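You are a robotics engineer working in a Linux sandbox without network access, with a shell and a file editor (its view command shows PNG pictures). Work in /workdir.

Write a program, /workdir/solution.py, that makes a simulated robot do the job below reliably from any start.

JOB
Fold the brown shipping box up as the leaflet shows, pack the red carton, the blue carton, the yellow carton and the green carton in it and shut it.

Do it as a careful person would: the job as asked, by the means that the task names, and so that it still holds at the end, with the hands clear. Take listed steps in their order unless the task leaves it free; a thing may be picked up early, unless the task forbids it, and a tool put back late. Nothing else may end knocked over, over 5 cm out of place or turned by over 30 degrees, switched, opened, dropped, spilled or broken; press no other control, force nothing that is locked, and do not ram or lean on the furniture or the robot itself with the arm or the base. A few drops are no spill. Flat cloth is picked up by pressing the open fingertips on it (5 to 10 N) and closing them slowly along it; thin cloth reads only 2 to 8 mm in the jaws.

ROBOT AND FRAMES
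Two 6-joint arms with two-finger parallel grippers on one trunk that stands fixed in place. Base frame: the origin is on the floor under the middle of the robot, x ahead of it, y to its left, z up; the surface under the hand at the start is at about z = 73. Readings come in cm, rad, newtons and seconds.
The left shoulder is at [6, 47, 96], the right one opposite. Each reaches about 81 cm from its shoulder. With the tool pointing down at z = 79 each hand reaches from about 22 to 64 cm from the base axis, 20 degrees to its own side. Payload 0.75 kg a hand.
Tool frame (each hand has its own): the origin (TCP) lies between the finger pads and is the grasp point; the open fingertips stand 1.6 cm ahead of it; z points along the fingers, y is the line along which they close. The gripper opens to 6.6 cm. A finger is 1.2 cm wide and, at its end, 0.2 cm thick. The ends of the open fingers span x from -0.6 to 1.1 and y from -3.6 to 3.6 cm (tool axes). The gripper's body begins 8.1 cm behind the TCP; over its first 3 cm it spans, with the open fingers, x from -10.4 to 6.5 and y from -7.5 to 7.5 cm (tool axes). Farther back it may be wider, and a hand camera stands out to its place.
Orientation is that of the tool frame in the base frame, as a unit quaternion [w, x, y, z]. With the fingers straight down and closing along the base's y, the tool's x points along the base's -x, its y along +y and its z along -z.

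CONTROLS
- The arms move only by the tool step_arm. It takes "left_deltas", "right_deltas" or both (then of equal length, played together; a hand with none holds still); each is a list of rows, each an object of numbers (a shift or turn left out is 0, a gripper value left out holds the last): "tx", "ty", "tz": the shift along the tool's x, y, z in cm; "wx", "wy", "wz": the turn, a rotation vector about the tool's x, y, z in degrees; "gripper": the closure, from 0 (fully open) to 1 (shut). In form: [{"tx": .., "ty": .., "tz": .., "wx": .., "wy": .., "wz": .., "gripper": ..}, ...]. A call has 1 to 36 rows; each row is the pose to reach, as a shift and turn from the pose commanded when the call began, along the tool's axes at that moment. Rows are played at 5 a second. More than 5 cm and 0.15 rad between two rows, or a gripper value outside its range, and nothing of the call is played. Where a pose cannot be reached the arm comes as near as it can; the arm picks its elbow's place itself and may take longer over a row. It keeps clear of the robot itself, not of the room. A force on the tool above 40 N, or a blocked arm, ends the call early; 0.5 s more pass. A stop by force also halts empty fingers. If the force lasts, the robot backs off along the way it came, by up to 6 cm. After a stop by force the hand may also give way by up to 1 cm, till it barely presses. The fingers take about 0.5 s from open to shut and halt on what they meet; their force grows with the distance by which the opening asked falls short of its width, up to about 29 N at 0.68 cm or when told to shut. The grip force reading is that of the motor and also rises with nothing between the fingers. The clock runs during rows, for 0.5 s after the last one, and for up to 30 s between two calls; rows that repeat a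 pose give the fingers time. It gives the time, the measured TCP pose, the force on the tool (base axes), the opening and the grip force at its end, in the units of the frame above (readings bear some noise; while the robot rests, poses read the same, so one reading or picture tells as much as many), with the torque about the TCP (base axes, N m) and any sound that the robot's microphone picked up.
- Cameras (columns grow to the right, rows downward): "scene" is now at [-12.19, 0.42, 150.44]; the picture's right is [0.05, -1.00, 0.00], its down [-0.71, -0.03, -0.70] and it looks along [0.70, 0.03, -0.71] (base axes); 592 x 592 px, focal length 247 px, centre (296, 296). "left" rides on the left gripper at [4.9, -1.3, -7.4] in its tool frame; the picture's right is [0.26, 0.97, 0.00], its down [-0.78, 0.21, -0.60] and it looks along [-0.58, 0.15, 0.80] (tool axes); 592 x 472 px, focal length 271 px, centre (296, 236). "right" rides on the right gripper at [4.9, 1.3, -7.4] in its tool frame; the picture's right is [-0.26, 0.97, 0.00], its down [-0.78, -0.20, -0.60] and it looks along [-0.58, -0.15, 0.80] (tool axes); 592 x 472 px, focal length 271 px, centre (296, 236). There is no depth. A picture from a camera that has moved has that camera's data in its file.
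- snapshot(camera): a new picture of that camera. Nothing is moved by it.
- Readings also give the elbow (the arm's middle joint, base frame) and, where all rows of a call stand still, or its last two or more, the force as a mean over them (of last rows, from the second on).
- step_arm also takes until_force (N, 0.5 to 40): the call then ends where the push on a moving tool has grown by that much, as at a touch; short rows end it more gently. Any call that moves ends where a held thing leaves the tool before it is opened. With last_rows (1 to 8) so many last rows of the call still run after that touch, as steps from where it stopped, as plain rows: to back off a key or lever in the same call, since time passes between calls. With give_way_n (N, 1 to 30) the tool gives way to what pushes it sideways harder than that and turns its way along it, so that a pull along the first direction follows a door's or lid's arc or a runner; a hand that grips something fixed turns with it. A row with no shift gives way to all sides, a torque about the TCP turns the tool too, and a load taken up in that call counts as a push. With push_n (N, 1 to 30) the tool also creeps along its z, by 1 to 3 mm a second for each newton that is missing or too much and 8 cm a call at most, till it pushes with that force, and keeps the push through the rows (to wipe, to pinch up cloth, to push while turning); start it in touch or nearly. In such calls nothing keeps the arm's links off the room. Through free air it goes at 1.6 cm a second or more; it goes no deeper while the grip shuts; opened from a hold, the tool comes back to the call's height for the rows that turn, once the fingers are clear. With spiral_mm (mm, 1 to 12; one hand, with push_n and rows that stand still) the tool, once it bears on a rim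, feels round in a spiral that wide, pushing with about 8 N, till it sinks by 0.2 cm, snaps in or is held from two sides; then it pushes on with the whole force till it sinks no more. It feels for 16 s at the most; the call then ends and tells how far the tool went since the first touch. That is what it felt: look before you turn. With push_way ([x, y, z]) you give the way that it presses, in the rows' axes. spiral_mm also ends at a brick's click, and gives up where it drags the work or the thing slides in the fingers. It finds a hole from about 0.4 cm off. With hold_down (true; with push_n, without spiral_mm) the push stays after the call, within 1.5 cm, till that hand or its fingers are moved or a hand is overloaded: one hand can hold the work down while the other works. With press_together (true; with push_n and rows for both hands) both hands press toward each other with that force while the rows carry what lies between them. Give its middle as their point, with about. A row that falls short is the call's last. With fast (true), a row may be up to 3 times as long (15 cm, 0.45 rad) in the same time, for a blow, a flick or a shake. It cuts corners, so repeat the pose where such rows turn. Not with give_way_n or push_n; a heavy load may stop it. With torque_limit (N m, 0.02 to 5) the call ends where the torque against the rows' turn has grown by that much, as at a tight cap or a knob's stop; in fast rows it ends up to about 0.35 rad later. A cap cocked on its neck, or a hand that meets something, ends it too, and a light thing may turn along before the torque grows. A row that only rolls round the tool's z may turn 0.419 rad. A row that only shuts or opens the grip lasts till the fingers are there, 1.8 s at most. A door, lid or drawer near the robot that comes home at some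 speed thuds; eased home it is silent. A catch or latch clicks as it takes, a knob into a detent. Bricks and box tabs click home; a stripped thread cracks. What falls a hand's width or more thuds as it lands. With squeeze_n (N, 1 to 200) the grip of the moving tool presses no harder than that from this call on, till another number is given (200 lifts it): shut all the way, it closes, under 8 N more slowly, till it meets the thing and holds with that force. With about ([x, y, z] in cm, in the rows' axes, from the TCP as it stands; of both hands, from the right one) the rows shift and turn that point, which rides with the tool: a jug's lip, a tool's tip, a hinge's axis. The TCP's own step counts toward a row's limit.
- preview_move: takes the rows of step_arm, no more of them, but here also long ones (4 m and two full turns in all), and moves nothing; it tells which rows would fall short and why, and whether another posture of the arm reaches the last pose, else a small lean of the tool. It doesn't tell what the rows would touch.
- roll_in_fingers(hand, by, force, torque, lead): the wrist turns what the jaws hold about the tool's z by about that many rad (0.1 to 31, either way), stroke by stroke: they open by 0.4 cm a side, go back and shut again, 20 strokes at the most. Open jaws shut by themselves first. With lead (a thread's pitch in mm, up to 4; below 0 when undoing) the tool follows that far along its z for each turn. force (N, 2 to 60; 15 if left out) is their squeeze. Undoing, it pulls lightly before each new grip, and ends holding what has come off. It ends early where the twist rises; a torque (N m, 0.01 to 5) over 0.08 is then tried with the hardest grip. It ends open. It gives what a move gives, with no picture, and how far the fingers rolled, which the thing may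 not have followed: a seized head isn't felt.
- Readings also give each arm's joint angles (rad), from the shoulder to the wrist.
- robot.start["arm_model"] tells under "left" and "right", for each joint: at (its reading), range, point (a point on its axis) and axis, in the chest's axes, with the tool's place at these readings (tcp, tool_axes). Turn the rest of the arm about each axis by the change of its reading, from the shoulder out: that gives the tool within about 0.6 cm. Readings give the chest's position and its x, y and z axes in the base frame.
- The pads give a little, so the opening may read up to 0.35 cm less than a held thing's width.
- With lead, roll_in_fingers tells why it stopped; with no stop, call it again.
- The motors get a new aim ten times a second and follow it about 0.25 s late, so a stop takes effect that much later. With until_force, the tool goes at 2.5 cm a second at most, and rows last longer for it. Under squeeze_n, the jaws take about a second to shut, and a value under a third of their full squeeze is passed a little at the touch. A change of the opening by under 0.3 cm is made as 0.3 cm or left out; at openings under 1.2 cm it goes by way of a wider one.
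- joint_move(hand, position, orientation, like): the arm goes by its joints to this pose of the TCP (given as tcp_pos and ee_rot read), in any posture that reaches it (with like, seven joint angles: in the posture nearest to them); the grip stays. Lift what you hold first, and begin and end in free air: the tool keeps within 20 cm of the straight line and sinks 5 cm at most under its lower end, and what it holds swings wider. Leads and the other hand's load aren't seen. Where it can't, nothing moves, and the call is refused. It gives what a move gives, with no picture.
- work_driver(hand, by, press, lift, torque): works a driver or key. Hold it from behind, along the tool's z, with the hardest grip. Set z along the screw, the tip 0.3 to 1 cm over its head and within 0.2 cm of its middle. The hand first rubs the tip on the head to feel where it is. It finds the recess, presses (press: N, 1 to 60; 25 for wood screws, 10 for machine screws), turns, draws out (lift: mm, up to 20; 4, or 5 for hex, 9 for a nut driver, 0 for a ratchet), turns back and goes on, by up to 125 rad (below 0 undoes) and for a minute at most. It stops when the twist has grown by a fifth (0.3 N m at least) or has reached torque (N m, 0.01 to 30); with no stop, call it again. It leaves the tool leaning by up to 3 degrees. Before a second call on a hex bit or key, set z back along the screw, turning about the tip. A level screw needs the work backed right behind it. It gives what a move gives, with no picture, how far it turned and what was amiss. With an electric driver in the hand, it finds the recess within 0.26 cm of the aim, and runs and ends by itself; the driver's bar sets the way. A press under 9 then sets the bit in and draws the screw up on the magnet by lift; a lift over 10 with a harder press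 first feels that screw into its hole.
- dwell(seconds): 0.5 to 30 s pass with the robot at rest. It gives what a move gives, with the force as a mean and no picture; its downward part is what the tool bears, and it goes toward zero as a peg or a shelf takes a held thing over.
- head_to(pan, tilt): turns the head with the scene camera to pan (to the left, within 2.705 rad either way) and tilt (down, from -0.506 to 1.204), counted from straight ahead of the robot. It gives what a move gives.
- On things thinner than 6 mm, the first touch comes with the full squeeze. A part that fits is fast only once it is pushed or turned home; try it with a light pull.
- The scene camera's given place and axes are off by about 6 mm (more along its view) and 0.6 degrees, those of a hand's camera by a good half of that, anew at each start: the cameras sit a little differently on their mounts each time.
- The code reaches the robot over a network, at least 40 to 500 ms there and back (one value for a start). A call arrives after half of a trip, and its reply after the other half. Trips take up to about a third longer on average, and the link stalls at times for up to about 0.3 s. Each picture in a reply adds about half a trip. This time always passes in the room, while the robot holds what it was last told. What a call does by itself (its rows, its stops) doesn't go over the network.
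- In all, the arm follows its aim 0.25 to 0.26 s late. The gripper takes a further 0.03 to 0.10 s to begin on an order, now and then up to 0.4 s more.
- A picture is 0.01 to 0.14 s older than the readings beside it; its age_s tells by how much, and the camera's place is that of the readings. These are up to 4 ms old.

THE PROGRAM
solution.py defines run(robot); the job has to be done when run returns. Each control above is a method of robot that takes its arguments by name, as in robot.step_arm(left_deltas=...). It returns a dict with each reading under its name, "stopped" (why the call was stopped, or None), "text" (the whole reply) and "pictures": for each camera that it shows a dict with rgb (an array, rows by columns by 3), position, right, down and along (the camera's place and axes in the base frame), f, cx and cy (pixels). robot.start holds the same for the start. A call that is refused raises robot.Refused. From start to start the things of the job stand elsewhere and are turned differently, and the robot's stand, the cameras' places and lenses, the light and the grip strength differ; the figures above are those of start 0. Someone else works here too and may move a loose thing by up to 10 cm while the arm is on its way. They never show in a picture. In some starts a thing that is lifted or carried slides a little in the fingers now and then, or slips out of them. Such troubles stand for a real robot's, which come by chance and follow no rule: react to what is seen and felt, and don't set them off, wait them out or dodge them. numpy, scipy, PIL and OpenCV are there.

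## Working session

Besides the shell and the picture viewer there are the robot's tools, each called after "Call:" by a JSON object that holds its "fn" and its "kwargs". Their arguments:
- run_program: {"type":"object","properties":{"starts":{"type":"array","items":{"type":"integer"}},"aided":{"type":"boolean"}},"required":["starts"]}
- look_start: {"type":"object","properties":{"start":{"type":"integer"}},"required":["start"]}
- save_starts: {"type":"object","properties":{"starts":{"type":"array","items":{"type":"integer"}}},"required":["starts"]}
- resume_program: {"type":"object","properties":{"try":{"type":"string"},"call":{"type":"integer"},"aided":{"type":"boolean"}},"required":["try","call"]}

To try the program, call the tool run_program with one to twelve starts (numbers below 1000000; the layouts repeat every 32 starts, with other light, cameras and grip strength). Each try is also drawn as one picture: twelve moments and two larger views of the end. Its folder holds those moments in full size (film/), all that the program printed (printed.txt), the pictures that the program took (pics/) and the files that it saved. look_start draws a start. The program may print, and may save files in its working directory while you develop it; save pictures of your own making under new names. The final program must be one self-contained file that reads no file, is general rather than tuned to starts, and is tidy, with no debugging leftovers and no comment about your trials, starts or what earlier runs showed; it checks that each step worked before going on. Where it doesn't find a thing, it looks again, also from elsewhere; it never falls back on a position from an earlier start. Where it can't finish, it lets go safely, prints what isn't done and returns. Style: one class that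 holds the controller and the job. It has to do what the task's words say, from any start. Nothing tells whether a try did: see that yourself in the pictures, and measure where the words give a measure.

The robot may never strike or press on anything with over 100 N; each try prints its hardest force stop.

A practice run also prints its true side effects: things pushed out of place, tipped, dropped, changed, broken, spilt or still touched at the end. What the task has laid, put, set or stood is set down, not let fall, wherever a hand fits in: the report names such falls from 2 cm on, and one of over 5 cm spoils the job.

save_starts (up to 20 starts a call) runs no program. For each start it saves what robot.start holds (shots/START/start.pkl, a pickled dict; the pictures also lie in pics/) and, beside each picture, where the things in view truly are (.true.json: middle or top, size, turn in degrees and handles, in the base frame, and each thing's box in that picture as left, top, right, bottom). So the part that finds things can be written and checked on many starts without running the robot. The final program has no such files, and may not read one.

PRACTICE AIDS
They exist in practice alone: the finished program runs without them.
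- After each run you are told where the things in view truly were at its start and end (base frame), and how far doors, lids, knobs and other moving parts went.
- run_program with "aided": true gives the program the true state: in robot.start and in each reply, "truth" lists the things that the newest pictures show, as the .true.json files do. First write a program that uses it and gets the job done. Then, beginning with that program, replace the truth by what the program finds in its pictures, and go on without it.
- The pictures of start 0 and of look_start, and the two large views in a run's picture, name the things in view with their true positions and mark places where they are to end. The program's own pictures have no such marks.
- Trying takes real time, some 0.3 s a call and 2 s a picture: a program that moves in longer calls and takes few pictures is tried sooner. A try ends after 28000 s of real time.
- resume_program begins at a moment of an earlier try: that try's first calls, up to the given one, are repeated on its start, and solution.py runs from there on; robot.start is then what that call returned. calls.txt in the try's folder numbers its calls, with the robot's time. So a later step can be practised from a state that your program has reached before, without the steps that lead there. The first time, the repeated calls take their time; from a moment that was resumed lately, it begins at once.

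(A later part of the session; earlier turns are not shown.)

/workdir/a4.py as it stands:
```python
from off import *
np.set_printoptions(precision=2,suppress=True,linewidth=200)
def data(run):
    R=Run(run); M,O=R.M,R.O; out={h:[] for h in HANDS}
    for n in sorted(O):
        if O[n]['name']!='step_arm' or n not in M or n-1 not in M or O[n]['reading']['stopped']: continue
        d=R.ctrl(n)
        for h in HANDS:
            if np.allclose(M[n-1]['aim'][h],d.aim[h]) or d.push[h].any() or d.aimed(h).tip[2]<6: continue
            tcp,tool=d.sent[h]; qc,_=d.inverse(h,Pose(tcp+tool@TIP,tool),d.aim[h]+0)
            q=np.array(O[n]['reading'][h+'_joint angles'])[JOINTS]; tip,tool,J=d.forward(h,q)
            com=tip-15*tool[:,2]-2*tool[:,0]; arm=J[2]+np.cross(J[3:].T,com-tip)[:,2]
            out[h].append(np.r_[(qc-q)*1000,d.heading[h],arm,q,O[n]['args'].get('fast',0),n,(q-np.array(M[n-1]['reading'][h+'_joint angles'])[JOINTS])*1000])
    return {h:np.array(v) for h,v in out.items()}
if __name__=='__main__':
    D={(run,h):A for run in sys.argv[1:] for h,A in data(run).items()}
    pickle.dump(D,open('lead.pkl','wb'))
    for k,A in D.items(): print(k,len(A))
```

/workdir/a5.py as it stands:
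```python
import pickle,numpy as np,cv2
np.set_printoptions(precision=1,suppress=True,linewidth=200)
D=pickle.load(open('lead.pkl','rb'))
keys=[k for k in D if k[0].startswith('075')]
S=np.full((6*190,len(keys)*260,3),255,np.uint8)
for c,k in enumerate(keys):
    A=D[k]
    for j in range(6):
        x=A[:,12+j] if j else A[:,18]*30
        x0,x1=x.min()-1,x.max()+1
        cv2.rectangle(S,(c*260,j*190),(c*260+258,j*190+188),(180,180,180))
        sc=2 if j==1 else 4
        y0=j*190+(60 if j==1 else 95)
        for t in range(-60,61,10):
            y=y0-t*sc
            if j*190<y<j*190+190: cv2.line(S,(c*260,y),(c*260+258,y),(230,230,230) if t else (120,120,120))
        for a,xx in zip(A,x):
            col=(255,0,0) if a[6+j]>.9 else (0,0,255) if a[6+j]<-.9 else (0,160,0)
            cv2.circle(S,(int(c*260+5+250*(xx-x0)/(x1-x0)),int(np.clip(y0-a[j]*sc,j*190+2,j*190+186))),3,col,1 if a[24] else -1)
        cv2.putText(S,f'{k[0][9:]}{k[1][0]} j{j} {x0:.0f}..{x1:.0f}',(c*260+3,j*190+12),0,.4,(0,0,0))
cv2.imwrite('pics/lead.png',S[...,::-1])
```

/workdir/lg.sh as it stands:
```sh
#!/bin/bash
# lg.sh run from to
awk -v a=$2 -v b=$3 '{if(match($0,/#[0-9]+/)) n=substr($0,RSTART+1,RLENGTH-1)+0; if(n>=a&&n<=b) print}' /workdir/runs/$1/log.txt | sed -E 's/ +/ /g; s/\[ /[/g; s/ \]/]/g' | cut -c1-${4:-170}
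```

Call:
{"fn": "run_program", "kwargs": {"starts": [0,12,25], "aided": true}}

```text
start 0: the program ran to its end; ended at 1142 s after 473 calls; force stops 1, the hardest at 40 N; side effects: spares parcel right side is still touched; picture: runs/077_start0/film.png
truly, at the start (base frame, cm): brown shipping box middle [43.1, 3.1, 73.1], turned 161.0 degrees; red carton middle [51.0, 33.5, 74.2], turned -124.0 degrees; brown shipping box inside top [43.1, 3.0, 73.3], turned 161.0 degrees; blue carton middle [40.9, 43.4, 74.2], turned 110.0 degrees; yellow carton middle [37.6, -35.3, 73.9], turned 110.0 degrees; green carton middle [61.9, -40.6, 74.1], turned -74.0 degrees; brown shipping box lid middle [36.3, -16.4, 73.1], turned to 0.0 degrees (shut 90.0, open 0.0); brown shipping box back wall middle [39.6, -6.9, 73.1], turned to -0.0 degrees (shut 90.0, open 0.0); brown shipping box left lid wing middle [46.6, -20.3, 73.1], turned to 0.0 degrees (shut 90.0, open 0.0); brown shipping box right front ear middle [35.3, 17.2, 73.1], turned to -0.0 degrees (shut 90.0, open 0.0); brown shipping box lid flap middle [33.1, -25.4, 73.1], turned to 0.0 degrees (shut 90.0, open 0.0); brown shipping box left back ear middle [51.0, -10.8, 73.1], turned to 0.0 degrees (shut 90.0, open 0.0); brown shipping box right lid wing middle [25.8, -13.0, 73.1], turned to 0.0 degrees (shut 90.0, open 0.0); brown shipping box wall top middle [47.5, 15.7, 73.1], turned to -0.0 degrees (shut 90.0, open 0.0); brown shipping box front wall middle [46.6, 13.1, 73.1], turned to -0.0 degrees (shut 90.0, open 0.0); brown shipping box inner wall middle [48.4, 18.2, 73.1], turned to -0.0 degrees (shut 90.0, open 0.0)
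truly, at the end (base frame, cm): brown shipping box middle [39.4, 1.2, 73.1], turned 179.0 degrees; red carton middle [51.0, 33.5, 74.2], turned -124.0 degrees; brown shipping box inside top [39.4, 1.0, 73.3], turned 179.0 degrees; blue carton middle [40.9, 43.4, 74.2], turned 110.0 degrees; yellow carton middle [35.6, -44.6, 73.9], turned 108.0 degrees; green carton middle [51.6, -47.1, 74.1], turned -72.0 degrees; brown shipping box right side middle [29.7, 1.4, 75.6], turned to 89.4 degrees (shut 90.0, open 0.0); brown shipping box right back ear middle [32.1, -7.2, 75.6], turned to 74.8 degrees (shut 90.0, open 0.0); brown shipping box inner wall middle [39.7, 14.5, 77.2], turned to 51.6 degrees (shut 90.0, open 0.0); brown shipping box wall top middle [39.7, 14.2, 74.6], turned to 22.0 degrees (shut 90.0, open 0.0); brown shipping box right front ear middle [32.8, 9.7, 75.6], turned to 78.9 degrees (shut 90.0, open 0.0); brown shipping box front wall middle [39.6, 11.7, 73.8], turned to 15.2 degrees (shut 90.0, open 0.0); brown shipping box back wall middle [39.1, -9.4, 73.1], turned to 0.1 degrees (shut 90.0, open 0.0); brown shipping box left front ear middle [46.7, 9.4, 75.9], turned to 77.6 degrees (shut 90.0, open 0.0); brown shipping box left back ear middle [46.6, -7.5, 75.9], turned to 75.2 degrees (shut 90.0, open 0.0); brown shipping box right lid wing middle [27.9, -19.5, 73.2], turned to 0.3 degrees (shut 90.0, open 0.0)
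truly, parts that move: brown shipping box lid turns from 90 (shut) to 0 (open) degrees: 0 at the start, -0.2 to 0.9 on the way, 0.1 at the end; brown shipping box back wall turns from 90 (shut) to 0 (open) degrees: -0 at the start, -1.2 to 7.1 on the way, 0.1 at the end; brown shipping box left lid wing turns from 90 (shut) to 0 (open) degrees: 0 at the start, 0 to 1.3 on the way, 1.1 at the end; brown shipping box right front ear turns from 90 (shut) to 0 (open) degrees: -0 at the start, -54 to 140.2 on the way, 78.9 at the end; brown shipping box lid flap turns from 90 (shut) to 0 (open) degrees: 0 at the start, 0 to 0.5 on the way, 0.3 at the end; brown shipping box left back ear turns from 90 (shut) to 0 (open) degrees: 0 at the start, -41.9 to 137.7 on the way, 75.2 at the end; brown shipping box right lid wing turns from 90 (shut) to 0 (open) degrees: 0 at the start, 0 to 0.5 on the way, 0.3 at the end; brown shipping box wall top turns from 90 (shut) to 0 (open) degrees: -0 at the start, -0 to 58.1 on the way, 22 at the end
== 0 finding the box t=0 real 0 | [ 43.1   3.1 161. ] t0 
== 32 making room t=92 real 112 | [ 43.1   3.1 161. ] t0 
== 69 raising the side walls t=164 real 197 | [ 43.1   3.1 161. ] t0 
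== 231 folding the ears in t=580 real 779 | [ 37.3   6.1 181. ] t0 nW=87 nfe=-24 nbe=-24 fW=87 ffe=-17 fbe=-17
== 326 rolling the front wall t=825 real 1129 | [ 37.8  -0.2 177. ] t0 nW=85 nfe=78 nbe=78 fW=84 ffe=78 fbe=77
TROUBLE stopped in row 11 (left hand): the force on the tool passed its limit at 40 N (the readings are from after the stop); the commanded pose is now the measured one
rolling the front wall: stopped in row 11 (left hand): the force on the tool passed its limit at 40 N (the readings are from after the stop); the commanded pose is now the measured one
TROUBLE the box is not seen
moving the box: the box is not seen
TROUBLE the box is not seen
rolling the front wall: the box is not seen
TROUBLE the box is not where it was
end 473 real 1511 cpu 56 {'joint_move': array([10.  , 10.73]), 'step_arm': array([ 353.  , 1290.68]), 'snapshot': array([110. , 149.3])} | [ 39.4   1.2 179. ] t0 fr=15 top=22 in=52 nW=89 nfe=79 nbe=75 fW=82? ffe=78 fbe=75 | err [-0.37  0.98 -0.64] fr=0/15 top=75/22 in=9/52 nW=83/89 nfe=89/79 nbe=84/75 fW=85/82 ffe=89/78 fbe=68/75

start 12: the program ran to its end; ended at 1002 s after 458 calls; force stops 4, the hardest at 50 N; side effects: spares parcel is still touched; picture: runs/077_start12/film.png
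truly, at the start (base frame, cm): brown shipping box middle [43.4, 12.7, 73.1], turned -15.0 degrees; red carton middle [31.5, 41.8, 74.2], turned -56.0 degrees; brown shipping box inside top [43.5, 12.9, 73.3], turned -15.0 degrees; blue carton middle [53.4, 49.7, 74.2], turned 154.0 degrees; yellow carton middle [32.7, -24.8, 73.9], turned 22.0 degrees; green carton middle [47.5, -12.8, 74.1], turned 48.0 degrees; brown shipping box inner wall middle [39.4, -2.8, 73.1], turned to 0.0 degrees (shut 90.0, open 0.0); brown shipping box wall top middle [40.1, -0.2, 73.1], turned to -0.0 degrees (shut 90.0, open 0.0); brown shipping box left lid wing middle [38.0, 35.8, 73.1], turned to 0.0 degrees (shut 90.0, open 0.0); brown shipping box front wall middle [40.7, 2.5, 73.1], turned to -0.0 degrees (shut 90.0, open 0.0); brown shipping box left front ear middle [29.0, 5.4, 73.1], turned to -0.0 degrees (shut 90.0, open 0.0); brown shipping box lid middle [48.6, 32.7, 73.1], turned to 0.0 degrees (shut 90.0, open 0.0); brown shipping box left back ear middle [34.4, 25.9, 73.1], turned to 0.0 degrees (shut 90.0, open 0.0); brown shipping box lid flap middle [51.1, 41.9, 73.1], turned to 0.0 degrees (shut 90.0, open 0.0); brown shipping box back wall middle [46.1, 22.9, 73.1], turned to -0.0 degrees (shut 90.0, open 0.0); brown shipping box right front ear middle [52.4, -0.7, 73.1], turned to -0.0 degrees (shut 90.0, open 0.0)
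truly, at the end (base frame, cm): brown shipping box middle [39.6, -2.5, 73.1], turned 2.0 degrees; red carton middle [31.5, 41.8, 74.2], turned -56.0 degrees; brown shipping box inside top [39.6, -2.4, 73.3], turned 2.0 degrees; blue carton middle [53.4, 49.7, 74.2], turned 154.0 degrees; yellow carton middle [33.9, -34.7, 73.9], turned -28.0 degrees; green carton middle [47.8, -34.1, 74.1], turned 49.0 degrees; brown shipping box inner wall middle [40.0, -17.0, 77.7], turned to 1.2 degrees (shut 90.0, open 0.0); brown shipping box back wall middle [39.2, 8.0, 73.2], turned to 0.1 degrees (shut 90.0, open 0.0); brown shipping box wall top middle [40.0, -14.9, 76.1], turned to 1.1 degrees (shut 90.0, open 0.0); brown shipping box right back ear middle [46.8, 6.1, 76.0], turned to 76.8 degrees (shut 90.0, open 0.0); brown shipping box left side middle [29.7, -2.8, 75.6], turned to 85.5 degrees (shut 90.0, open 0.0); brown shipping box right side middle [49.7, -2.2, 75.5], turned to 79.6 degrees (shut 90.0, open 0.0); brown shipping box front wall middle [39.9, -12.7, 74.5], turned to 34.9 degrees (shut 90.0, open 0.0); brown shipping box left front ear middle [32.9, -11.1, 75.8], turned to 79.5 degrees (shut 90.0, open 0.0); brown shipping box right front ear middle [47.1, -10.8, 76.0], turned to 77.1 degrees (shut 90.0, open 0.0); brown shipping box lid middle [38.9, 18.1, 73.2], turned to -0.1 degrees (shut 90.0, open 0.0)
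truly, parts that move: brown shipping box inner wall turns from 90 (shut) to 0 (open) degrees: 0 at the start, 0 to 6.5 on the way, 1.2 at the end; brown shipping box wall top turns from 90 (shut) to 0 (open) degrees: -0 at the start, -0 to 7.5 on the way, 1.1 at the end; brown shipping box left lid wing turns from 90 (shut) to 0 (open) degrees: 0 at the start, 0 to 0.4 on the way, 0.3 at the end; brown shipping box front wall turns from 90 (shut) to 0 (open) degrees: -0 at the start, -0.2 to 46.8 on the way, 34.9 at the end; brown shipping box left front ear turns from 90 (shut) to 0 (open) degrees: -0 at the start, -38.9 to 141.3 on the way, 79.5 at the end; brown shipping box lid turns from 90 (shut) to 0 (open) degrees: 0 at the start, -0.2 to 0.4 on the way, -0.1 at the end; brown shipping box left back ear turns from 90 (shut) to 0 (open) degrees: 0 at the start, -38.8 to 141.1 on the way, 75.2 at the end; brown shipping box lid flap turns from 90 (shut) to 0 (open) degrees: 0 at the start, 0 to 0.4 on the way, 0.3 at the end
== 0 finding the box t=0 real 0 | [ 43.4  12.7 345. ] t0 
== 33 making room t=83 real 102 | [ 43.4 -12.7 195. ] t0 
== 73 raising the side walls t=154 real 190 | [ 43.4 -12.7 195. ] t0 
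TROUBLE stopped in row 10 (right hand): the force on the tool passed its limit at 40 N (the readings are from after the stop); the commanded pose is now the measured one
raising the near wall: stopped in row 10 (right hand): the force on the tool passed its limit at 40 N (the readings are from after the stop); the commanded pose is now the measured one
== 290 folding the ears in t=642 real 877 | [ 37.1   6.3 181. ] t0 nW=84 nfe=-14 nbe=-14 fW=85 ffe=-10 fbe=-10
== 365 rolling the front wall t=829 real 1148 | [ 37.7   0.3 177. ] t0 nW=86 nfe=79 nbe=78 fW=85 ffe=77 fbe=77
TROUBLE stopped in row 6 (right hand): the force on the tool passed its limit at 40 N (the readings are from after the stop); the commanded pose is now the measured one
rolling the front wall: stopped in row 6 (right hand): the force on the tool passed its limit at 40 N (the readings are from after the stop); the commanded pose is now the measured one
TROUBLE stopped in row 6 (right hand): the force on the tool passed its limit at 50 N (the readings are from after the stop); the commanded pose is now the measured one
rolling the front wall: stopped in row 6 (right hand): the force on the tool passed its limit at 50 N (the readings are from after the stop); the commanded pose is now the measured one
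TROUBLE stopped in row 6 (right hand): the force on the tool passed its limit at 45 N (the readings are from after the stop); the commanded pose is now the measured one
end 458 real 1359 cpu 52 {'joint_move': array([12.  , 10.21]), 'step_arm': array([ 346.  , 1167.03]), 'snapshot': array([100.  , 128.01])} | [ 39.6   2.5 178. ] t0 fr=35 nW=86 nfe=80 nbe=75 fW=80 ffe=77 fbe=77 | err [-0.44 -0.1   0.37] in=-2/1 nfe=87/80 nbe=83/75 ffe=89/77 fbe=70/77

start 25: the program ran to its end; ended at 903 s after 395 calls; force stops 4, the hardest at 40 N; side effects: spares parcel is still touched; picture: runs/077_start25/film.png
truly, at the start (base frame, cm): brown shipping box middle [33.3, -10.3, 73.1], turned -167.0 degrees; red carton middle [27.6, 36.7, 74.2], turned 128.0 degrees; brown shipping box inside top [33.4, -10.4, 73.3], turned -167.0 degrees; blue carton middle [40.2, 16.7, 74.2], turned 78.0 degrees; yellow carton middle [27.1, -48.2, 73.9], turned 104.0 degrees; green carton middle [52.6, -44.4, 74.1], turned 17.0 degrees; brown shipping box lid middle [38.1, -30.3, 73.1], turned to 0.0 degrees (shut 90.0, open 0.0); brown shipping box back wall middle [35.8, -20.6, 73.1], turned to -0.0 degrees (shut 90.0, open 0.0); brown shipping box right lid wing middle [27.4, -33.2, 73.1], turned to 0.0 degrees (shut 90.0, open 0.0); brown shipping box right back ear middle [24.1, -23.3, 73.1], turned to 0.0 degrees (shut 90.0, open 0.0); brown shipping box lid flap middle [40.3, -39.7, 73.1], turned to 0.0 degrees (shut 90.0, open 0.0); brown shipping box left lid wing middle [48.9, -28.1, 73.1], turned to 0.0 degrees (shut 90.0, open 0.0); brown shipping box left back ear middle [47.5, -17.7, 73.1], turned to 0.0 degrees (shut 90.0, open 0.0); brown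 shipping box inner wall middle [29.6, 5.3, 73.1], turned to 0.0 degrees (shut 90.0, open 0.0); brown shipping box wall top middle [30.3, 2.7, 73.1], turned to -0.0 degrees (shut 90.0, open 0.0); brown shipping box front wall middle [30.9, 0.0, 73.1], turned to -0.0 degrees (shut 90.0, open 0.0)
truly, at the end (base frame, cm): brown shipping box middle [40.1, 2.8, 73.1], turned 176.0 degrees; red carton middle [27.6, 36.7, 74.2], turned 128.0 degrees; brown shipping box inside top [40.1, 2.6, 73.3], turned 176.0 degrees; blue carton middle [39.8, 34.0, 74.2], turned 78.0 degrees; yellow carton middle [27.1, -48.2, 73.9], turned 104.0 degrees; green carton middle [52.6, -44.4, 74.1], turned 17.0 degrees; brown shipping box back wall middle [39.4, -7.8, 73.2], turned to 0.1 degrees (shut 90.0, open 0.0); brown shipping box inner wall middle [41.1, 17.2, 77.7], turned to 1.1 degrees (shut 90.0, open 0.0); brown shipping box right back ear middle [32.4, -5.1, 75.7], turned to 78.3 degrees (shut 90.0, open 0.0); brown shipping box left back ear middle [47.1, -6.2, 76.0], turned to 76.1 degrees (shut 90.0, open 0.0); brown shipping box wall top middle [40.9, 15.1, 76.1], turned to 1.0 degrees (shut 90.0, open 0.0); brown shipping box right side middle [30.4, 3.4, 75.6], turned to 86.6 degrees (shut 90.0, open 0.0); brown shipping box left side middle [50.2, 2.1, 75.5], turned to 79.7 degrees (shut 90.0, open 0.0); brown shipping box front wall middle [40.8, 12.9, 74.5], turned to 35.0 degrees (shut 90.0, open 0.0); brown shipping box right front ear middle [33.8, 11.5, 75.7], turned to 81.0 degrees (shut 90.0, open 0.0); brown shipping box left front ear middle [48.0, 10.7, 76.0], turned to 77.2 degrees (shut 90.0, open 0.0)
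truly, parts that move: brown shipping box lid turns from 90 (shut) to 0 (open) degrees: 0 at the start, -0.2 to 0.7 on the way, -0.1 at the end; brown shipping box back wall turns from 90 (shut) to 0 (open) degrees: -0 at the start, -1.1 to 8.5 on the way, 0.1 at the end; brown shipping box right lid wing turns from 90 (shut) to 0 (open) degrees: 0 at the start, 0 to 0.4 on the way, 0.3 at the end; brown shipping box right back ear turns from 90 (shut) to 0 (open) degrees: 0 at the start, -44.7 to 141.1 on the way, 78.3 at the end; brown shipping box lid flap turns from 90 (shut) to 0 (open) degrees: 0 at the start, 0 to 0.5 on the way, 0.3 at the end; brown shipping box left lid wing turns from 90 (shut) to 0 (open) degrees: 0 at the start, 0 to 1.3 on the way, 1.1 at the end; brown shipping box left back ear turns from 90 (shut) to 0 (open) degrees: 0 at the start, -37 to 137.7 on the way, 76.1 at the end; brown shipping box inner wall turns from 90 (shut) to 0 (open) degrees: 0 at the start, 0 to 6.3 on the way, 1.1 at the end
== 0 finding the box t=0 real 0 | [ 33.3 -10.3 193. ] t0 
== 33 making room t=92 real 114 | [ 33.3 -10.3 193. ] t0 
== 55 raising the side walls t=130 real 161 | [ 33.3 -10.3 193. ] t0 
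TROUBLE stopped in row 14 (right hand): the force on the tool passed its limit at 40 N (the readings are from after the stop); the commanded pose is now the measured one
moving the box: stopped in row 14 (right hand): the force on the tool passed its limit at 40 N (the readings are from after the stop); the commanded pose is now the measured one
== 247 folding the ears in t=576 real 792 | [ 38.5   6.2 180. ] t0 nW=86 nfe=-18 nbe=-16 fW=86 ffe=-14 fbe=-14
== 310 rolling the front wall t=744 real 1051 | [ 37.8   0.  176. ] t0 nW=87 nfe=78 nbe=79 fW=84 ffe=77 fbe=76
TROUBLE stopped in row 7 (left hand): the force on the tool passed its limit at 40 N (the readings are from after the stop); the commanded pose is now the measured one
rolling the front wall: stopped in row 7 (left hand): the force on the tool passed its limit at 40 N (the readings are from after the stop); the commanded pose is now the measured one
TROUBLE stopped in row 6 (left hand): the force on the tool passed its limit at 40 N (the readings are from after the stop); the commanded pose is now the measured one
rolling the front wall: stopped in row 6 (left hand): the force on the tool passed its limit at 40 N (the readings are from after the stop); the commanded pose is now the measured one
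TROUBLE stopped in row 6 (left hand): the force on the tool passed its limit at 40 N (the readings are from after the stop); the commanded pose is now the measured one
end 395 real 1257 cpu 46 {'joint_move': array([10. ,  9.2]), 'step_arm': array([ 297.  , 1087.65]), 'snapshot': array([ 88.  , 112.43])} | [ 40.1   2.7 176. ] t0 fr=35 nW=87 nfe=81 nbe=78? fW=80 ffe=77 fbe=76 | err [-0.42  0.13  0.41] nfe=88/81 nbe=84/78 ffe=90/77 fbe=73/76
```

```bash
cd /workdir; ./lg.sh 077_start25 247 285 150 | grep -vE "fit |snap|> (approach|survey)" | sed -E 's/ t0//; s/nW=[0-9?]+ //'; ./lg.sh 077_start25 328 362 170 | grep -vE "fit |snap|> (approach|survey)" | sed -E 's/ t0//; s/[nf][fb]e=[0-9?]+ ?//g' 
```

```text
 -> err [-0.3 0.1 -0.21] ffe=-0/-14 fbe=0/-14
 -> err [-0.3 0.1 -0.21] fbe=-11/-14
== 247 folding the ears in t=576 real 792 | [38.5 6.2 180.] nfe=-18 nbe=-16 fW=86 ffe=-14 fbe=-14
@@ 247 folding the near front ear | err [-0.3 0.1 -0.21] fbe=-11/-14
> twist_ear near front ear
 > hold_down right 11.5 6
 > let_go left right
 #248 L13 [8.46 -26.73 18.47] e[0.16 -0.05 -0.53] F[-3. 3. 1.] w6.6/0 | [38.5 6.2 180.] nfe=-18 nbe=-16? fW=86? ffe=-14 fbe=-14?
 option (38, 1) 0.45
 #249 R10 [0.2 11.6 7.68] e[0.2 0.1 -0.96] F[4. 4. 2.] w6.0/0 | [38.5 6.2 180.] nfe=-18 nbe=-16 fW=86 ffe=-14? fbe=-14
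 -> err [-0.44 -0.13 -0.31] fbe=-11/-14
 #251 R13 [0.22 11.41 0.4] e[0.22 -0.1 -0.24] F[4. 5. 29.] w6.0/0 | [38.7 6.5 179.] nfe=-18? nbe=-16 fW=86 ffe=-14? fbe=-14
 option (0, -1) 0.26
 #252 L24 [11.15 -12.15 7.62] e[0.03 -0.15 -0.38] F[3. -3. 1.] w4.0/0 | [38.7 6.5 179.] nfe=-18 nbe=-16 fW=86? ffe=-14? fbe=-14
 #253 L1 [11.27 -12.18 7.1] e[0.15 -0.18 -0.38] F[-0. 1. 2.] w4.0/0 | [38.8 6.5 179.] nfe=-18 nbe=-16 fW=86? ffe=-14? fbe=-14
 -> err [-0.53 -0.23 0.42] fbe=-11/-14
 #255 L4 [11.16 -12.32 2.01] e[0.14 -0.3 -0.47] F[-1. 1. 2.] w4.0/0 | [38.8 6.5 179.] nfe=-18 nbe=-16 fW=86? ffe=-14? fbe=-14
 #256 L3 [10.22 -12.62 1.9] e[0.06 -0.43 -0.62] F[4. -6. 2.] w0.2/33 | [38.7 6.5 179.] nfe=-6 nbe=-16 fW=86? ffe=-14? fbe=-14
 #257 L36 [6.84 -4.14 2.29] e[1.46 3.66 -0.49] F[-3. 5. -0.] w0.2/33 | [38.7 6.5 180.] nfe=141 nbe=-16 fW=86? ffe=-14? fbe=-14
 #258 L22 [5.63 -8.11 1.98] e[0.25 -0.31 -0.8] F[-2. 3. -2.] w3.0/0 | [38.6 6.6 180.] nfe=79 nbe=-16 fW=86? ffe=-14? fbe=-14
 #259 L3 [5.49 -8.14 6.97] e[0.11 -0.34 -0.81] F[0. -1. -2.] w3.0/0 | [38.6 6.6 180.] nfe=79 nbe=-16 fW=86? ffe=-14? fbe=-14
 #260 L22 [1.16 0.21 22.91] e[0.1 -0.13 -0.95] F[4. -7. -2.] w6.6/0 | [38.6 6.6 180.] nfe=79 nbe=-16 fW=86 ffe=-14? fbe=-14
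 -> err [-0.35 0.08 0.24] nfe=87/79 fbe=-12/-14
@@ 261 folding the far front ear | err [-0.35 0.08 0.24] nfe=87/79 fbe=-12/-14
> twist_ear far front ear
 > hold_down right 11.5 6
 option (0, 1) 0.27
 #262 L12 [-10.39 -12.4 6.95] e[0.41 -0.32 -1.05] F[0. 0. 2.] w4.0/0 | [38.6 6.6 180.] nfe=79? nbe=-16 fW=86 ffe=-14 fbe=-14
 #263 L1 [-10.4 -12.4 6.38] e[0.4 -0.32 -1.11] F[1. -0. 2.] w4.0/0 | [38.6 6.6 180.] nfe=79? nbe=-16 fW=86 ffe=-14 fbe=-14
 -> err [-0.25 0.31 0.09] nfe=87/79 fbe=-12/-14
 #265 L4 [-10.3 -12.4 1.45] e[0.51 -0.32 -1.04] F[-1. 2. 1.] w4.0/0 | [38.6 6.6 180.] nfe=79? nbe=-16 fW=86 ffe=-14 fbe=-14
 #266 L3 [-9.89 -12.45 1.36] e[0.27 -0.27 -1.17] F[-9. 5. -0.] w0.2/33 | [38.6 6.6 180.] nfe=79? nbe=-16 fW=87 ffe=-3 fbe=-14
 #267 L36 [-6.23 -3.8 1.7] e[-0.84 4. -1.08] F[5. -2. -0.] w0.2/33 | [38.5 6.7 180.] t1 nfe=79? nbe=-16 fW=86 ffe=139 fbe=-14
 #268 L22 [-5. -8.1 1.68] e[0.38 -0.3 -1.1] F[-5. 5. -2.] w3.0/0 | [38.5 6.7 181.] nfe=79 nbe=-16 fW=86 ffe=78 fbe=-14
 #269 L3 [-5.13 -8.07 6.67] e[0.26 -0.27 -1.11] F[0. -2. -2.] w3.0/0 | [38.5 6.7 181.] nfe=79? nbe=-16 fW=86 ffe=78 fbe=-14
 #270 L22 [0.99 0.36 23.23] e[-0.07 0.03 -0.63] F[-1. -1. -2.] w6.6/0 | [38.5 6.7 181.] nfe=79 nbe=-16 fW=86 ffe=78? fbe=-14
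 -> err [-0.31 0.03 0.03] nfe=86/79 ffe=88/78
@@ 271 folding the near back ear | err [-0.31 0.03 0.03] nfe=86/79 ffe=88/78
> twist_ear near back ear
 @@ 271 moving the box | err [-0.31 0.03 0.03] nfe=86/79 ffe=88/78
 > let_go left right
 #272 R5 [0.6 11.93 0.37] e[0.21 -0.2 -0.27] F[6. 3. 9.] w6.0/0 | [38.5 6.7 181.] nfe=79 nbe=-16 fW=86 ffe=78? fbe=-14
 #273 R3 [0.8 14.46 5.26] e[0.37 0.37 -1.06] F[-3. -4. -4.] w6.0/0 | [38.4 6.4 180.] nfe=79 nbe=-16 fW=86 ffe=78? fbe=-14
 #274 L12 [7.79 -26.43 18.52] e[0.08 -0.01 -0.48] F[-3. 3. 0.] w6.6/0 | [38.4 6.4 180.] nfe=79? nbe=-16 fW=86 ffe=78? fbe=-14
 #275 R1 [0.93 14.57 6.76] e[0.5 0.48 -1.24] F[2. -0. -3.] w6.0/0 | [38.4 6.4 180.] nfe=79? nbe=-16 fW=86 ffe=78? fbe=-14
 #276 R10 [8.98 39.61 18.43] e[0.08 0.04 -0.57] F[-4. -3. -1.] w6.6/0 | [38.4 6.4 180.] nfe=79 nbe=-16? fW=86? ffe=78 fbe=-14?
 > carry [37.3 0.6 177.]
 > grip_wall right [9.35 3. 0.15] [0. 1. 0.]
 option (22, 1) 0.41
 #277 R12 [9.54 3.41 7.39] e[0.19 0.41 -0.96] F[3. 4. 1.] w3.9/0 | [38.4 6.4 180.] nfe=79 nbe=-16 fW=86 ffe=78 fbe=-14?
 -> err [-0.51 0.24 0.81] nfe=86/79 ffe=88/78
 #279 R4 [9.47 3.61 1.31] e[0.12 0.61 -1.05] F[-1. -1. 1.] w3.9/0 | [38.4 6.4 180.] nfe=79 nbe=-16 fW=86 ffe=78 fbe=-14?
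 #280 R1 [9.5 3.59 1.22] e[0.15 0.59 -1.14] F[-1. 1. 4.] w0.2/33 | [38.5 6.4 180.] nfe=79 nbe=-16 fW=86 ffe=78 fbe=-14?
 > slide right [37.3 0.6 177.]
 #281 R8 [10.48 9.03 1.23] e[0.27 0.63 -1.13] F[-3. -6. 1.] w0.2/33 | [37.7 0.4 177.] nfe=79 nbe=-16 fW=86 ffe=77 fbe=-14?
 > let_go right
 #282 R2 [9.61 3.7 1.21] e[0.26 0.7 -1.15] F[1. 2. 1.] w4.0/0 | [37.7 0.4 177.] nfe=79 nbe=-16 fW=86 ffe=77 fbe=-14?
 #283 R3 [9.65 4.72 7.21] e[0.3 0.57 -1.03] F[-2. -4. -2.] w4.0/0 | [37.7 0.4 177.] nfe=79 nbe=-16 fW=86 ffe=77 fbe=-14
 #284 R11 [5.78 34.11 18.52] e[0.24 0.18 -0.48] F[-4. -4. -1.] w6.6/0 | [37.7 0.4 177.] nfe=79 nbe=-16 fW=86? ffe=77? fbe=-14?
 #285 L21 [0.24 2.8 22.9] e[-0.1 -0.14 -0.97] F[5. -7. -2.] w6.6/0 | [37.7 0.4 177.] nfe=79 nbe=-16 fW=86 ffe=77 fbe=-14
 -> err [-0.48 0.05 -0.09] /78 /78 /77 /76
 #329 R4 [9.64 3.48 1.31] e[0.29 0.48 -1.05] F[-1. -1. 2.] w4.0/0 | [39.5 1.9 178.] nW=87 fW=84 
 #330 R1 [9.69 3.46 1.18] e[0.34 0.46 -1.17] F[-1. 1. 4.] w0.2/33 | [39.3 1.9 178.] nW=90 fW=84 
 > fork_up left [3. -8.15 0.15] 10 32.2 4.5 1.3 92 56
 option (0, 1) 0.27
 #331 L13 [3.15 -18.31 7.46] e[0.15 -0.15 -0.54] F[4. -1. 2.] w4.6/0 | [39.3 1.9 178.] nW=90 fW=84? 
 #332 L1 [2.95 -18.31 6.88] e[-0.05 -0.15 -0.37] F[1. -1. 2.] w4.6/0 | [39.3 1.9 178.] nW=90 fW=84? 
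 -> err [-0.24 0.2 -0.07] /78 /78 /77 /76
 #334 L7 [3.18 -18.32 2.47] e[0.17 -0.16 -0.48] F[3. -2. 3.] w4.6/0 R7 [9.68 4.06 3.74] e[0.3 0.59 -1.2] F[-3. -5. -3.] w0.2/32 | [39.4 1.6 178.] t6 nW=87 f
 #335 L5 [3.2 -14.73 2.38] e[0.19 -0.08 -0.58] F[3. -2. 2.] w4.6/0 | [39.3 1.6 178.] t6 nW=87 fW=84? 
 #336 L14 [3.17 -13.9 3.36] e[0.17 -0.27 -0.9] F[5. -3. -0.] w4.6/1 R14 [9.48 3.88 1.25] e[0.1 0.73 -1.11] F[-3. -0. 13.] w0.2/32 | [39.6 1.4 176.] fr=13 top=7 in=6 nW
 #337 L24 [3.37 -10.79 6.86] e[0.37 -0.21 -0.96] F[-1. 1. 1.] w4.6/0 | [39.6 1.4 177.] fr=47 top=2 in=2 nW=90 fW=84? 
 #338 L7 [3.23 -15.74 11.01] e[0.23 -0.16 -0.82] F[-4. 2. -3.] w4.6/0 | [39.6 1.4 177.] fr=38 nW=90 fW=84? 
 > let_go right
 #339 R4 [10.01 3.94 0.54] e[0.63 0.79 -1.82] F[1. 2. 0.] w4.0/0 | [40.6 1.4 176.] fr=37 nW=87 fW=84? 
 #340 R3 [9.71 4.83 7.14] e[0.32 0.54 -1.1] F[-2. -5. -2.] w4.0/0 | [40.6 1.4 176.] fr=37 nW=87 fW=84? 
 #341 R11 [7.96 35.67 18.46] e[0.17 0.26 -0.54] F[-5. -3. -1.] w6.6/0 | [40.6 1.4 176.] fr=37 nW=87 fW=80 
 #342 L23 [1.01 -3.68 22.85] e[-0.05 -0.02 -1.01] F[4. -5. -2.] w6.6/0 | [40.6 1.4 176.] fr=37 nW=87 fW=80? 
 -> err [-0.44 0.3 0.41] fr=40/37 /82 /78 /77 /76
@@ 343 rolling the front wall | err [-0.44 0.3 0.41] fr=40/37 /82 /78 /77 /76
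> roll_front
 > hold_down right 3 2
 > let_go left right
 #344 L13 [12.37 -30.61 18.33] e[0.26 -0. -0.67] F[-4. 2. 2.] w6.6/0 | [40.6 1.4 176.] fr=37 nW=87? fW=80? 
 option (38, 1) 0.37
 #345 R11 [0.3 3.38 7.6] e[0.3 0.38 -1.04] F[3. 5. 3.] w2.0/0 | [40.6 1.4 176.] fr=37 nW=87 fW=80 
 -> err [-0.44 0.27 0.38] fr=39/37 /82 /78 /77 /76
 #347 R13 [0.14 2.94 0.48] e[0.14 -0.06 -0.16] F[4. 3. 26.] w2.0/0 | [40.8 1.8 176.] fr=36 nW=87 fW=80 
 option (0, 1) 0.35
 #348 L13 [0.07 -20.17 7.38] e[0.07 0.02 -0.62] F[4. -1. 2.] w5.9/0 | [40.8 1.8 176.] fr=36 nW=87 fW=80 
 #349 L2 [0.13 -20.24 3.52] e[0.13 -0.05 -0.57] F[4. -1. 2.] w5.9/0 | [40.8 1.8 176.] fr=36 nW=87 fW=80 
 -> err [-0.62 0.23 0.37] fr=40/36 /82 /78 /77 /76
 #351 L16 [-0.27 -19.6 1.79] e[-0.28 -9.11 -4.98] F[-1. 1. 1.] w5.9/0 | [40.8 1.8 176.] fr=36 nW=87 fW=80 
 !! 351 stopped in row 7 (left hand): the force on the tool passed its limit at 40 N (the readings are from after the stop); the commanded pose is now the mea []
TROUBLE stopped in row 7 (left hand): the force on the tool passed its limit at 40 N (the readings are from after the stop); the commanded pose is now the measured one ['
TROUBLE stopped in row 7 (left hand): the force on the tool passed its limit at 40 N (the readings are from after the stop); the commanded pose is now the measured one
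> let_go left right
 #352 L2 [-0.24 -19.6 1.81] e[0.04 0.01 0.02] F[-3. 1. -2.] w5.9/0 | [40.8 1.8 176.] fr=36 nW=87 fW=80 
 #353 L3 [-0.14 -22.16 7.22] e[0.11 -0.43 -0.18] F[-5. 1. -4.] w5.9/0 | [40.8 1.8 176.] fr=36 nW=87 fW=80 
 #354 R2 [0.16 3.26 0.57] e[-0.01 -0.04 0.11] F[0. 0. -1.] w4.0/0 | [40.2 1.9 176.] fr=36 nW=87 fW=80 
 #355 R3 [0.16 5.39 5.97] e[-0. 0.13 -0.16] F[-4. -4. -4.] w4.0/0 | [40.2 1.8 176.] fr=36 nW=87 fW=80 
 #356 L1 [0.05 -22.18 7.72] e[0.3 -0.44 -0.28] F[-1. 0. -3.] w5.9/0 | [40.2 1.8 176.] fr=36 nW=87 fW=80 
 #357 | [40.2 1.8 176.] fr=36 nW=87 fW=80 
 #358 L13 [12.31 -30.42 18.45] e[0.19 -0.16 -0.55] F[-4. 1. -0.] w6.6/0 | [40.2 1.8 176.] fr=36 nW=87 fW=80 
 #359 R1 [0.14 5.59 7.75] e[-0.02 0.33 -0.25] F[2. -0. -3.] w4.0/0 | [40.2 1.8 176.] fr=36 nW=87 fW=80 
 #360 | [40.2 1.8 176.] fr=36 nW=87 fW=80 
 #361 R11 [8.13 35.91 18.55] e[0.19 0.31 -0.45] F[-4. -3. -1.] w6.6/0 | [40.2 1.8 176.] fr=36 nW=87? fW=80? 
 -> err [-0.12 0.21 0.28] fr=39/36 /82 /78 fW=82/80 /77
```

```bash
cd /workdir; grep -n "def twist_ear" -A42 job2.py job.py | head -90
```

```text
(no output)
```

```bash
cd /workdir; grep -n "def " job.py job2.py | tr '\n' ' ' | cut -c1-2500; echo; grep -n -i -A26 "def .*ear" job.py | head -80
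```

```text
job.py:3:def cs(deg): return np.cos(np.radians(deg)),np.sin(np.radians(deg)) job.py:4:def atan(y,x): return np.degrees(np.arctan2(y,x)) job.py:6:    def __init__(s,robot,run=None): job.py:10:    def upd(s,t=None): job.py:15:    def sense(s,tag=''): job.py:17:    def wait(s,t): job.py:19:    def grip(s,h): return s.reading[h+'_finger_force'] job.py:20:    def side(s,h): return Y if h=='left' else -Y job.py:21:    def best(s,h,poses,options,enough=.25,other=None): job.py:32:    def tool(s,h,u,ph,ga): job.py:38:    def jaw(s,h,H,u,ga,x,z,ph,g,P=0,S=0,sq=0,end=1): job.py:41:    def tips(s,h,H,u,ga): job.py:44:    def over(s,h,pose,z=81): job.py:49:    def pinch(s,h,H,u,ga,L,top=12.5,P=18,S=5): job.py:62:        def edge(th): job.py:68:    def bite_path(s,L,th0,top,most,clear=.7): job.py:70:        def at(th): job.py:79:    def bite(s,h,key,hinge,out,L,top=140,P=16,S=4,th0=None,helper=None,other=None): job.py:81:        def poses(o): job.py:99:    def relay(s,A,B,key,sx,L=4.78): job.py:102:        def helper(): job.py:105:    def take_wall(s,h,key,sx,y,c,yaw,extra=None): job.py:112:    def leave_wall(s,h): job.py:114:    def heave(s,A,B,sx,top=54): job.py:121:        def lifted(al): job.py:130:    def hold(s,h,at,P=20,g=6): job.py:132:        def pose(lean,up=0): job.py:136:    def unhold(s,h): job.py:138:    def park(s,h): job.py:140:    def ear_pose(s,sx,sy,o,e,g=0,up=0,w=87,place=None): job.py:144:    def ear(s,h,key,sx,sy,top=154): job.py:154:    def drag(s,c,yaw,P=15): job.py:160:            def at(h,u,up=0,P=0): job.py:167:    def raise_end(s,A,B,sy,L,far,sx=1,top=92): job.py:173:        def tilted(ga,k): job.py:175:        def fork(o,th,dz=0,out=0,g=4.6): job.py:192:    def roll(s,h,x0=0,rho=3.1): job.py:194:        def way(o): job.py:210:    def crease(s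,*a): job2.py:4:    def upd(s,t=None): job2.py:8:    def hinge(s,key,along=0,**ang): job2.py:11:    def clear(s,pose,skip=(),**ang): job2.py:14:    def face(s,H,o,w,rho,g=0,back=0,side=0): job2.py:18:    def fold(s,h,key,along,leans,top=140,lead=45): job2.py:27:    def front(s,o,x=0,g=0,up=0,P=0): job2.py:29:    def take_front(s,h,x=0,leans=(0,-10,10)): job2.py:32:    def shift(s,h,c,yaw): job2.py:35:    def raise_lid(s,A,B,rest=25,top=90): job2.py:37:        def tilted(k,P=0): job2.py:39:        def fork(o,th,dz=0,out=0,g=4.6): job2.py:48:    def side_grip(s,o,y=0,g=0,up=0,P=0,sx=1): job2.py:50:    def take_side(s,h,y,leans,flips=(1,-1)): job2.py:54:    def fold_flap(s,h,top=141,lead=42): job2.py:62:   

68:    def bite_path(s,L,th0,top,most,clear=.7):
69-        c0,s0=cs(th0); E=L*c0+.15*s0; a=min(5.2,6.6-E-clear); sl=L*s0-.25
70-        def at(th):
71-            c,sn=cs(th); D=np.array([L*c+.15*sn+a,L*sn-.15*c-.15])
72-            stuck=atan(D[1],D[0])-np.degrees(np.arcsin(min(1,sl/np.linalg.norm(D))))
73-            ph=min(most,max(stuck,th-75)); cp,sp=cs(ph)
74-            g=D@[cp,sp]-.07*(D@[-sp,cp]) if th-ph<86 else (.15+a*sn+.15*c)/(sn*cp-c*sp)
75-            return ph,g,stuck
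76-        end=th0
77-        while end<top and (at(end+1)[2]<most or end-most>47): end+=1
78-        return a,[(th,*at(th)[:2]) for th in np.linspace(th0,end,9)]
79-    def bite(s,h,key,hinge,out,L,top=140,P=16,S=4,th0=None,helper=None,other=None):
80-        s.upd(); H=s.W(*hinge,0); u=s.B@out; th0=th0 or s.ang[key]
81-        def poses(o):
82-            a,way=s.bite_path(L,th0,top,o[1])
83-            return [s.jaw(h,H,u,o[0],-a,8,0,6.6,end=-1)]+[s.jaw(h,H,u,o[0],-a-.6*(ph>9),.3,ph,g,end=-1) for th,ph,g in way[::4]]
84-        ga,most=s.best(h,poses,[(ga,m) for m in (42,32) for ga in ((12,6,24,35,0) if helper is None else (30,35,24))],.2,other)
85-        a,way=s.bite_path(L,th0,top,most); _,ph,g=way[0]; g0=min(6.6,g+1.3)
86-        inner=lambda *r,up=0,dx=0:s.jaw(h,H,u,ga,dx-a,.3+up,*r,end=-1)
87-        s.over(h,inner(ph,g0)); s.move({h:[inner(ph,g0,up=L*cs(th0)[1]+1),inner(ph,g0,up=.6)]},step=1.2,squeeze_n=9)
88-        if helper: leave,moved=helper(); H=H+moved
89-        s.move({h:[inner(ph,g0,up=.2),inner(ph,g0,P)]},step=.5)
90-        s.move({h:[inner(ph,g,P,S,.9)]*3})
91-        if helper: s.move(leave,step=1)
92-        o=f'bite {th0:.0f} a={a:.1f}'
93-        for th,ph,g in way:
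94-            s.move({h:[inner(ph,g,np.interp(th,(120,145),(P,26)),S,np.interp(th,(50,90,125,145),(.9,.3,.3,.6)))]},swing=.025,squeeze_n=9 if th<125 else 20); s.upd()
--
140:    def ear_pose(s,sx,sy,o,e,g=0,up=0,w=87,place=None):
141-        c,sn=cs(w); v=s.B@(X*sx*c+Z*sn); n=s.B@(-X*sx*sn+Z*c); t=s.B@Y*sy
142-        ce,se=cs(e); r=t*ce+n*se; m=n*ce-t*se; cl,sl=cs(o[0]); cp,sp=cs(e if place is None else place)
143-        return s.W(9.65*sx,7.8*sy,.15)+v*2.4+(t*cp+n*sp)*4.4+up*Z,frame(-v*cl-r*sl,m*o[1]),g
144:    def ear(s,h,key,sx,sy,top=154):
145-        s.upd(); place=s.ang[key]; e0=max(place,-5); w=88
146-        o=s.best(h,lambda o:[s.ear_pose(sx,sy,o,e0,4,4,w,place),s.ear_pose(sx,sy,o,e0,4,0,w,place)]+[s.ear_pose(sx,sy,o,e) for e in np.linspace(e0,top,4)]+[s.ear_pose(sx,sy,o,90,3,4)],[(l,f) for l in (0,-10,10) for f in (1,-1)],.2)
147-        at=lambda *a,**k:s.ear_pose(sx,sy,o,*a,**k)
148-        s.over(h,at(e0,4,4,w,place)); s.move({h:[at(e0,4,4,w,place),at(e0,4,0,w,place)]}); s.move({h:[at(e0,2,0,w,place),at(e0,0,0,w)]},step=.6)
149-        o_=''
150-        for e in (45,90,120,top):
151-            s.move({h:[at(x) for x in np.linspace(e0,e,5)]},swing=.08); e0=e; s.upd(); o_+=f" {e}:{s.ang[key]:.0f}/{s.ang['sR' if sx>0 else 'sL']:.0f}"
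152-        s.wait(2); print('   held',o_,s.tstr())
153-        s.move({h:[at(e) for e in np.linspace(top,90,5)]+[at(90,3)]}); s.move({h:[at(90,3,4)]}); s.sense()
154-    def drag(s,c,yaw,P=15):
155-        for i in range(8):
156-            s.upd(); dy=(yaw-s.yaw+180)%360-180; dc=np.r_[c,73]-s.c
157-            if abs(dy)<4 and np.linalg.norm(dc)<1.2: return
158-            pts={h:np.array([0,-9 if (s.B@Y)@s.side(h)<0 else 20,.3]) for h in HANDS}
159-            far=max(np.linalg.norm(dc+(rot(Z,dy)-np.eye(3))@s.B@p) for p in pts.values()); k=min(1.8,11/far)
160-            def at(h,u,up=0,P=0):
161-                B=rot(Z,s.yaw+u*k*dy); p=s.c+u*k*dc+B@pts[h]+up*Z
162-                return p,frame(-Z-.2*s.side(h),X*s.side(h)[1]),1.5,-P*Z
163-            for h in HANDS: s.over(h,at(h,0),z=77)
164-            s.move({h:[at(h,0,.5),at(h,0),at(h,0,0,P)] for h in HANDS},step=1)
165-            s.move({h:[at(h,1,0,P),at(h,1),at(h,1,4)] for h in HANDS},step=.8)
166-            s.sense(f'drag {dc*k} {dy*k:.0f}')
167-    def raise_end(s,A,B,sy,L,far,sx=1,top=92):
168-        """A tilts the box by a side wall, B forks the end panel and swings it up"""
169-        s.upd(); u=s.B@Y*sy; H=s.W(3*sx,8.15*sy,.15); key='sR' if sx>0 else 'sL'
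170-        w=s.B@X*sx; HA=s.W(9.65*sx,-sy*3,0); th=s.ang[key]; ct,st=cs(th)
```

```bash
cd /workdir; python3 a4.py 077_start0 077_start12 077_start25; sed -i "s/startswith('075')/startswith('077')/" a5.py; python3 a5.py
```

```text
('077_start0', 'left') 121
('077_start0', 'right') 72
('077_start12', 'left') 71
('077_start12', 'right') 114
('077_start25', 'left') 102
('077_start25', 'right') 58
```

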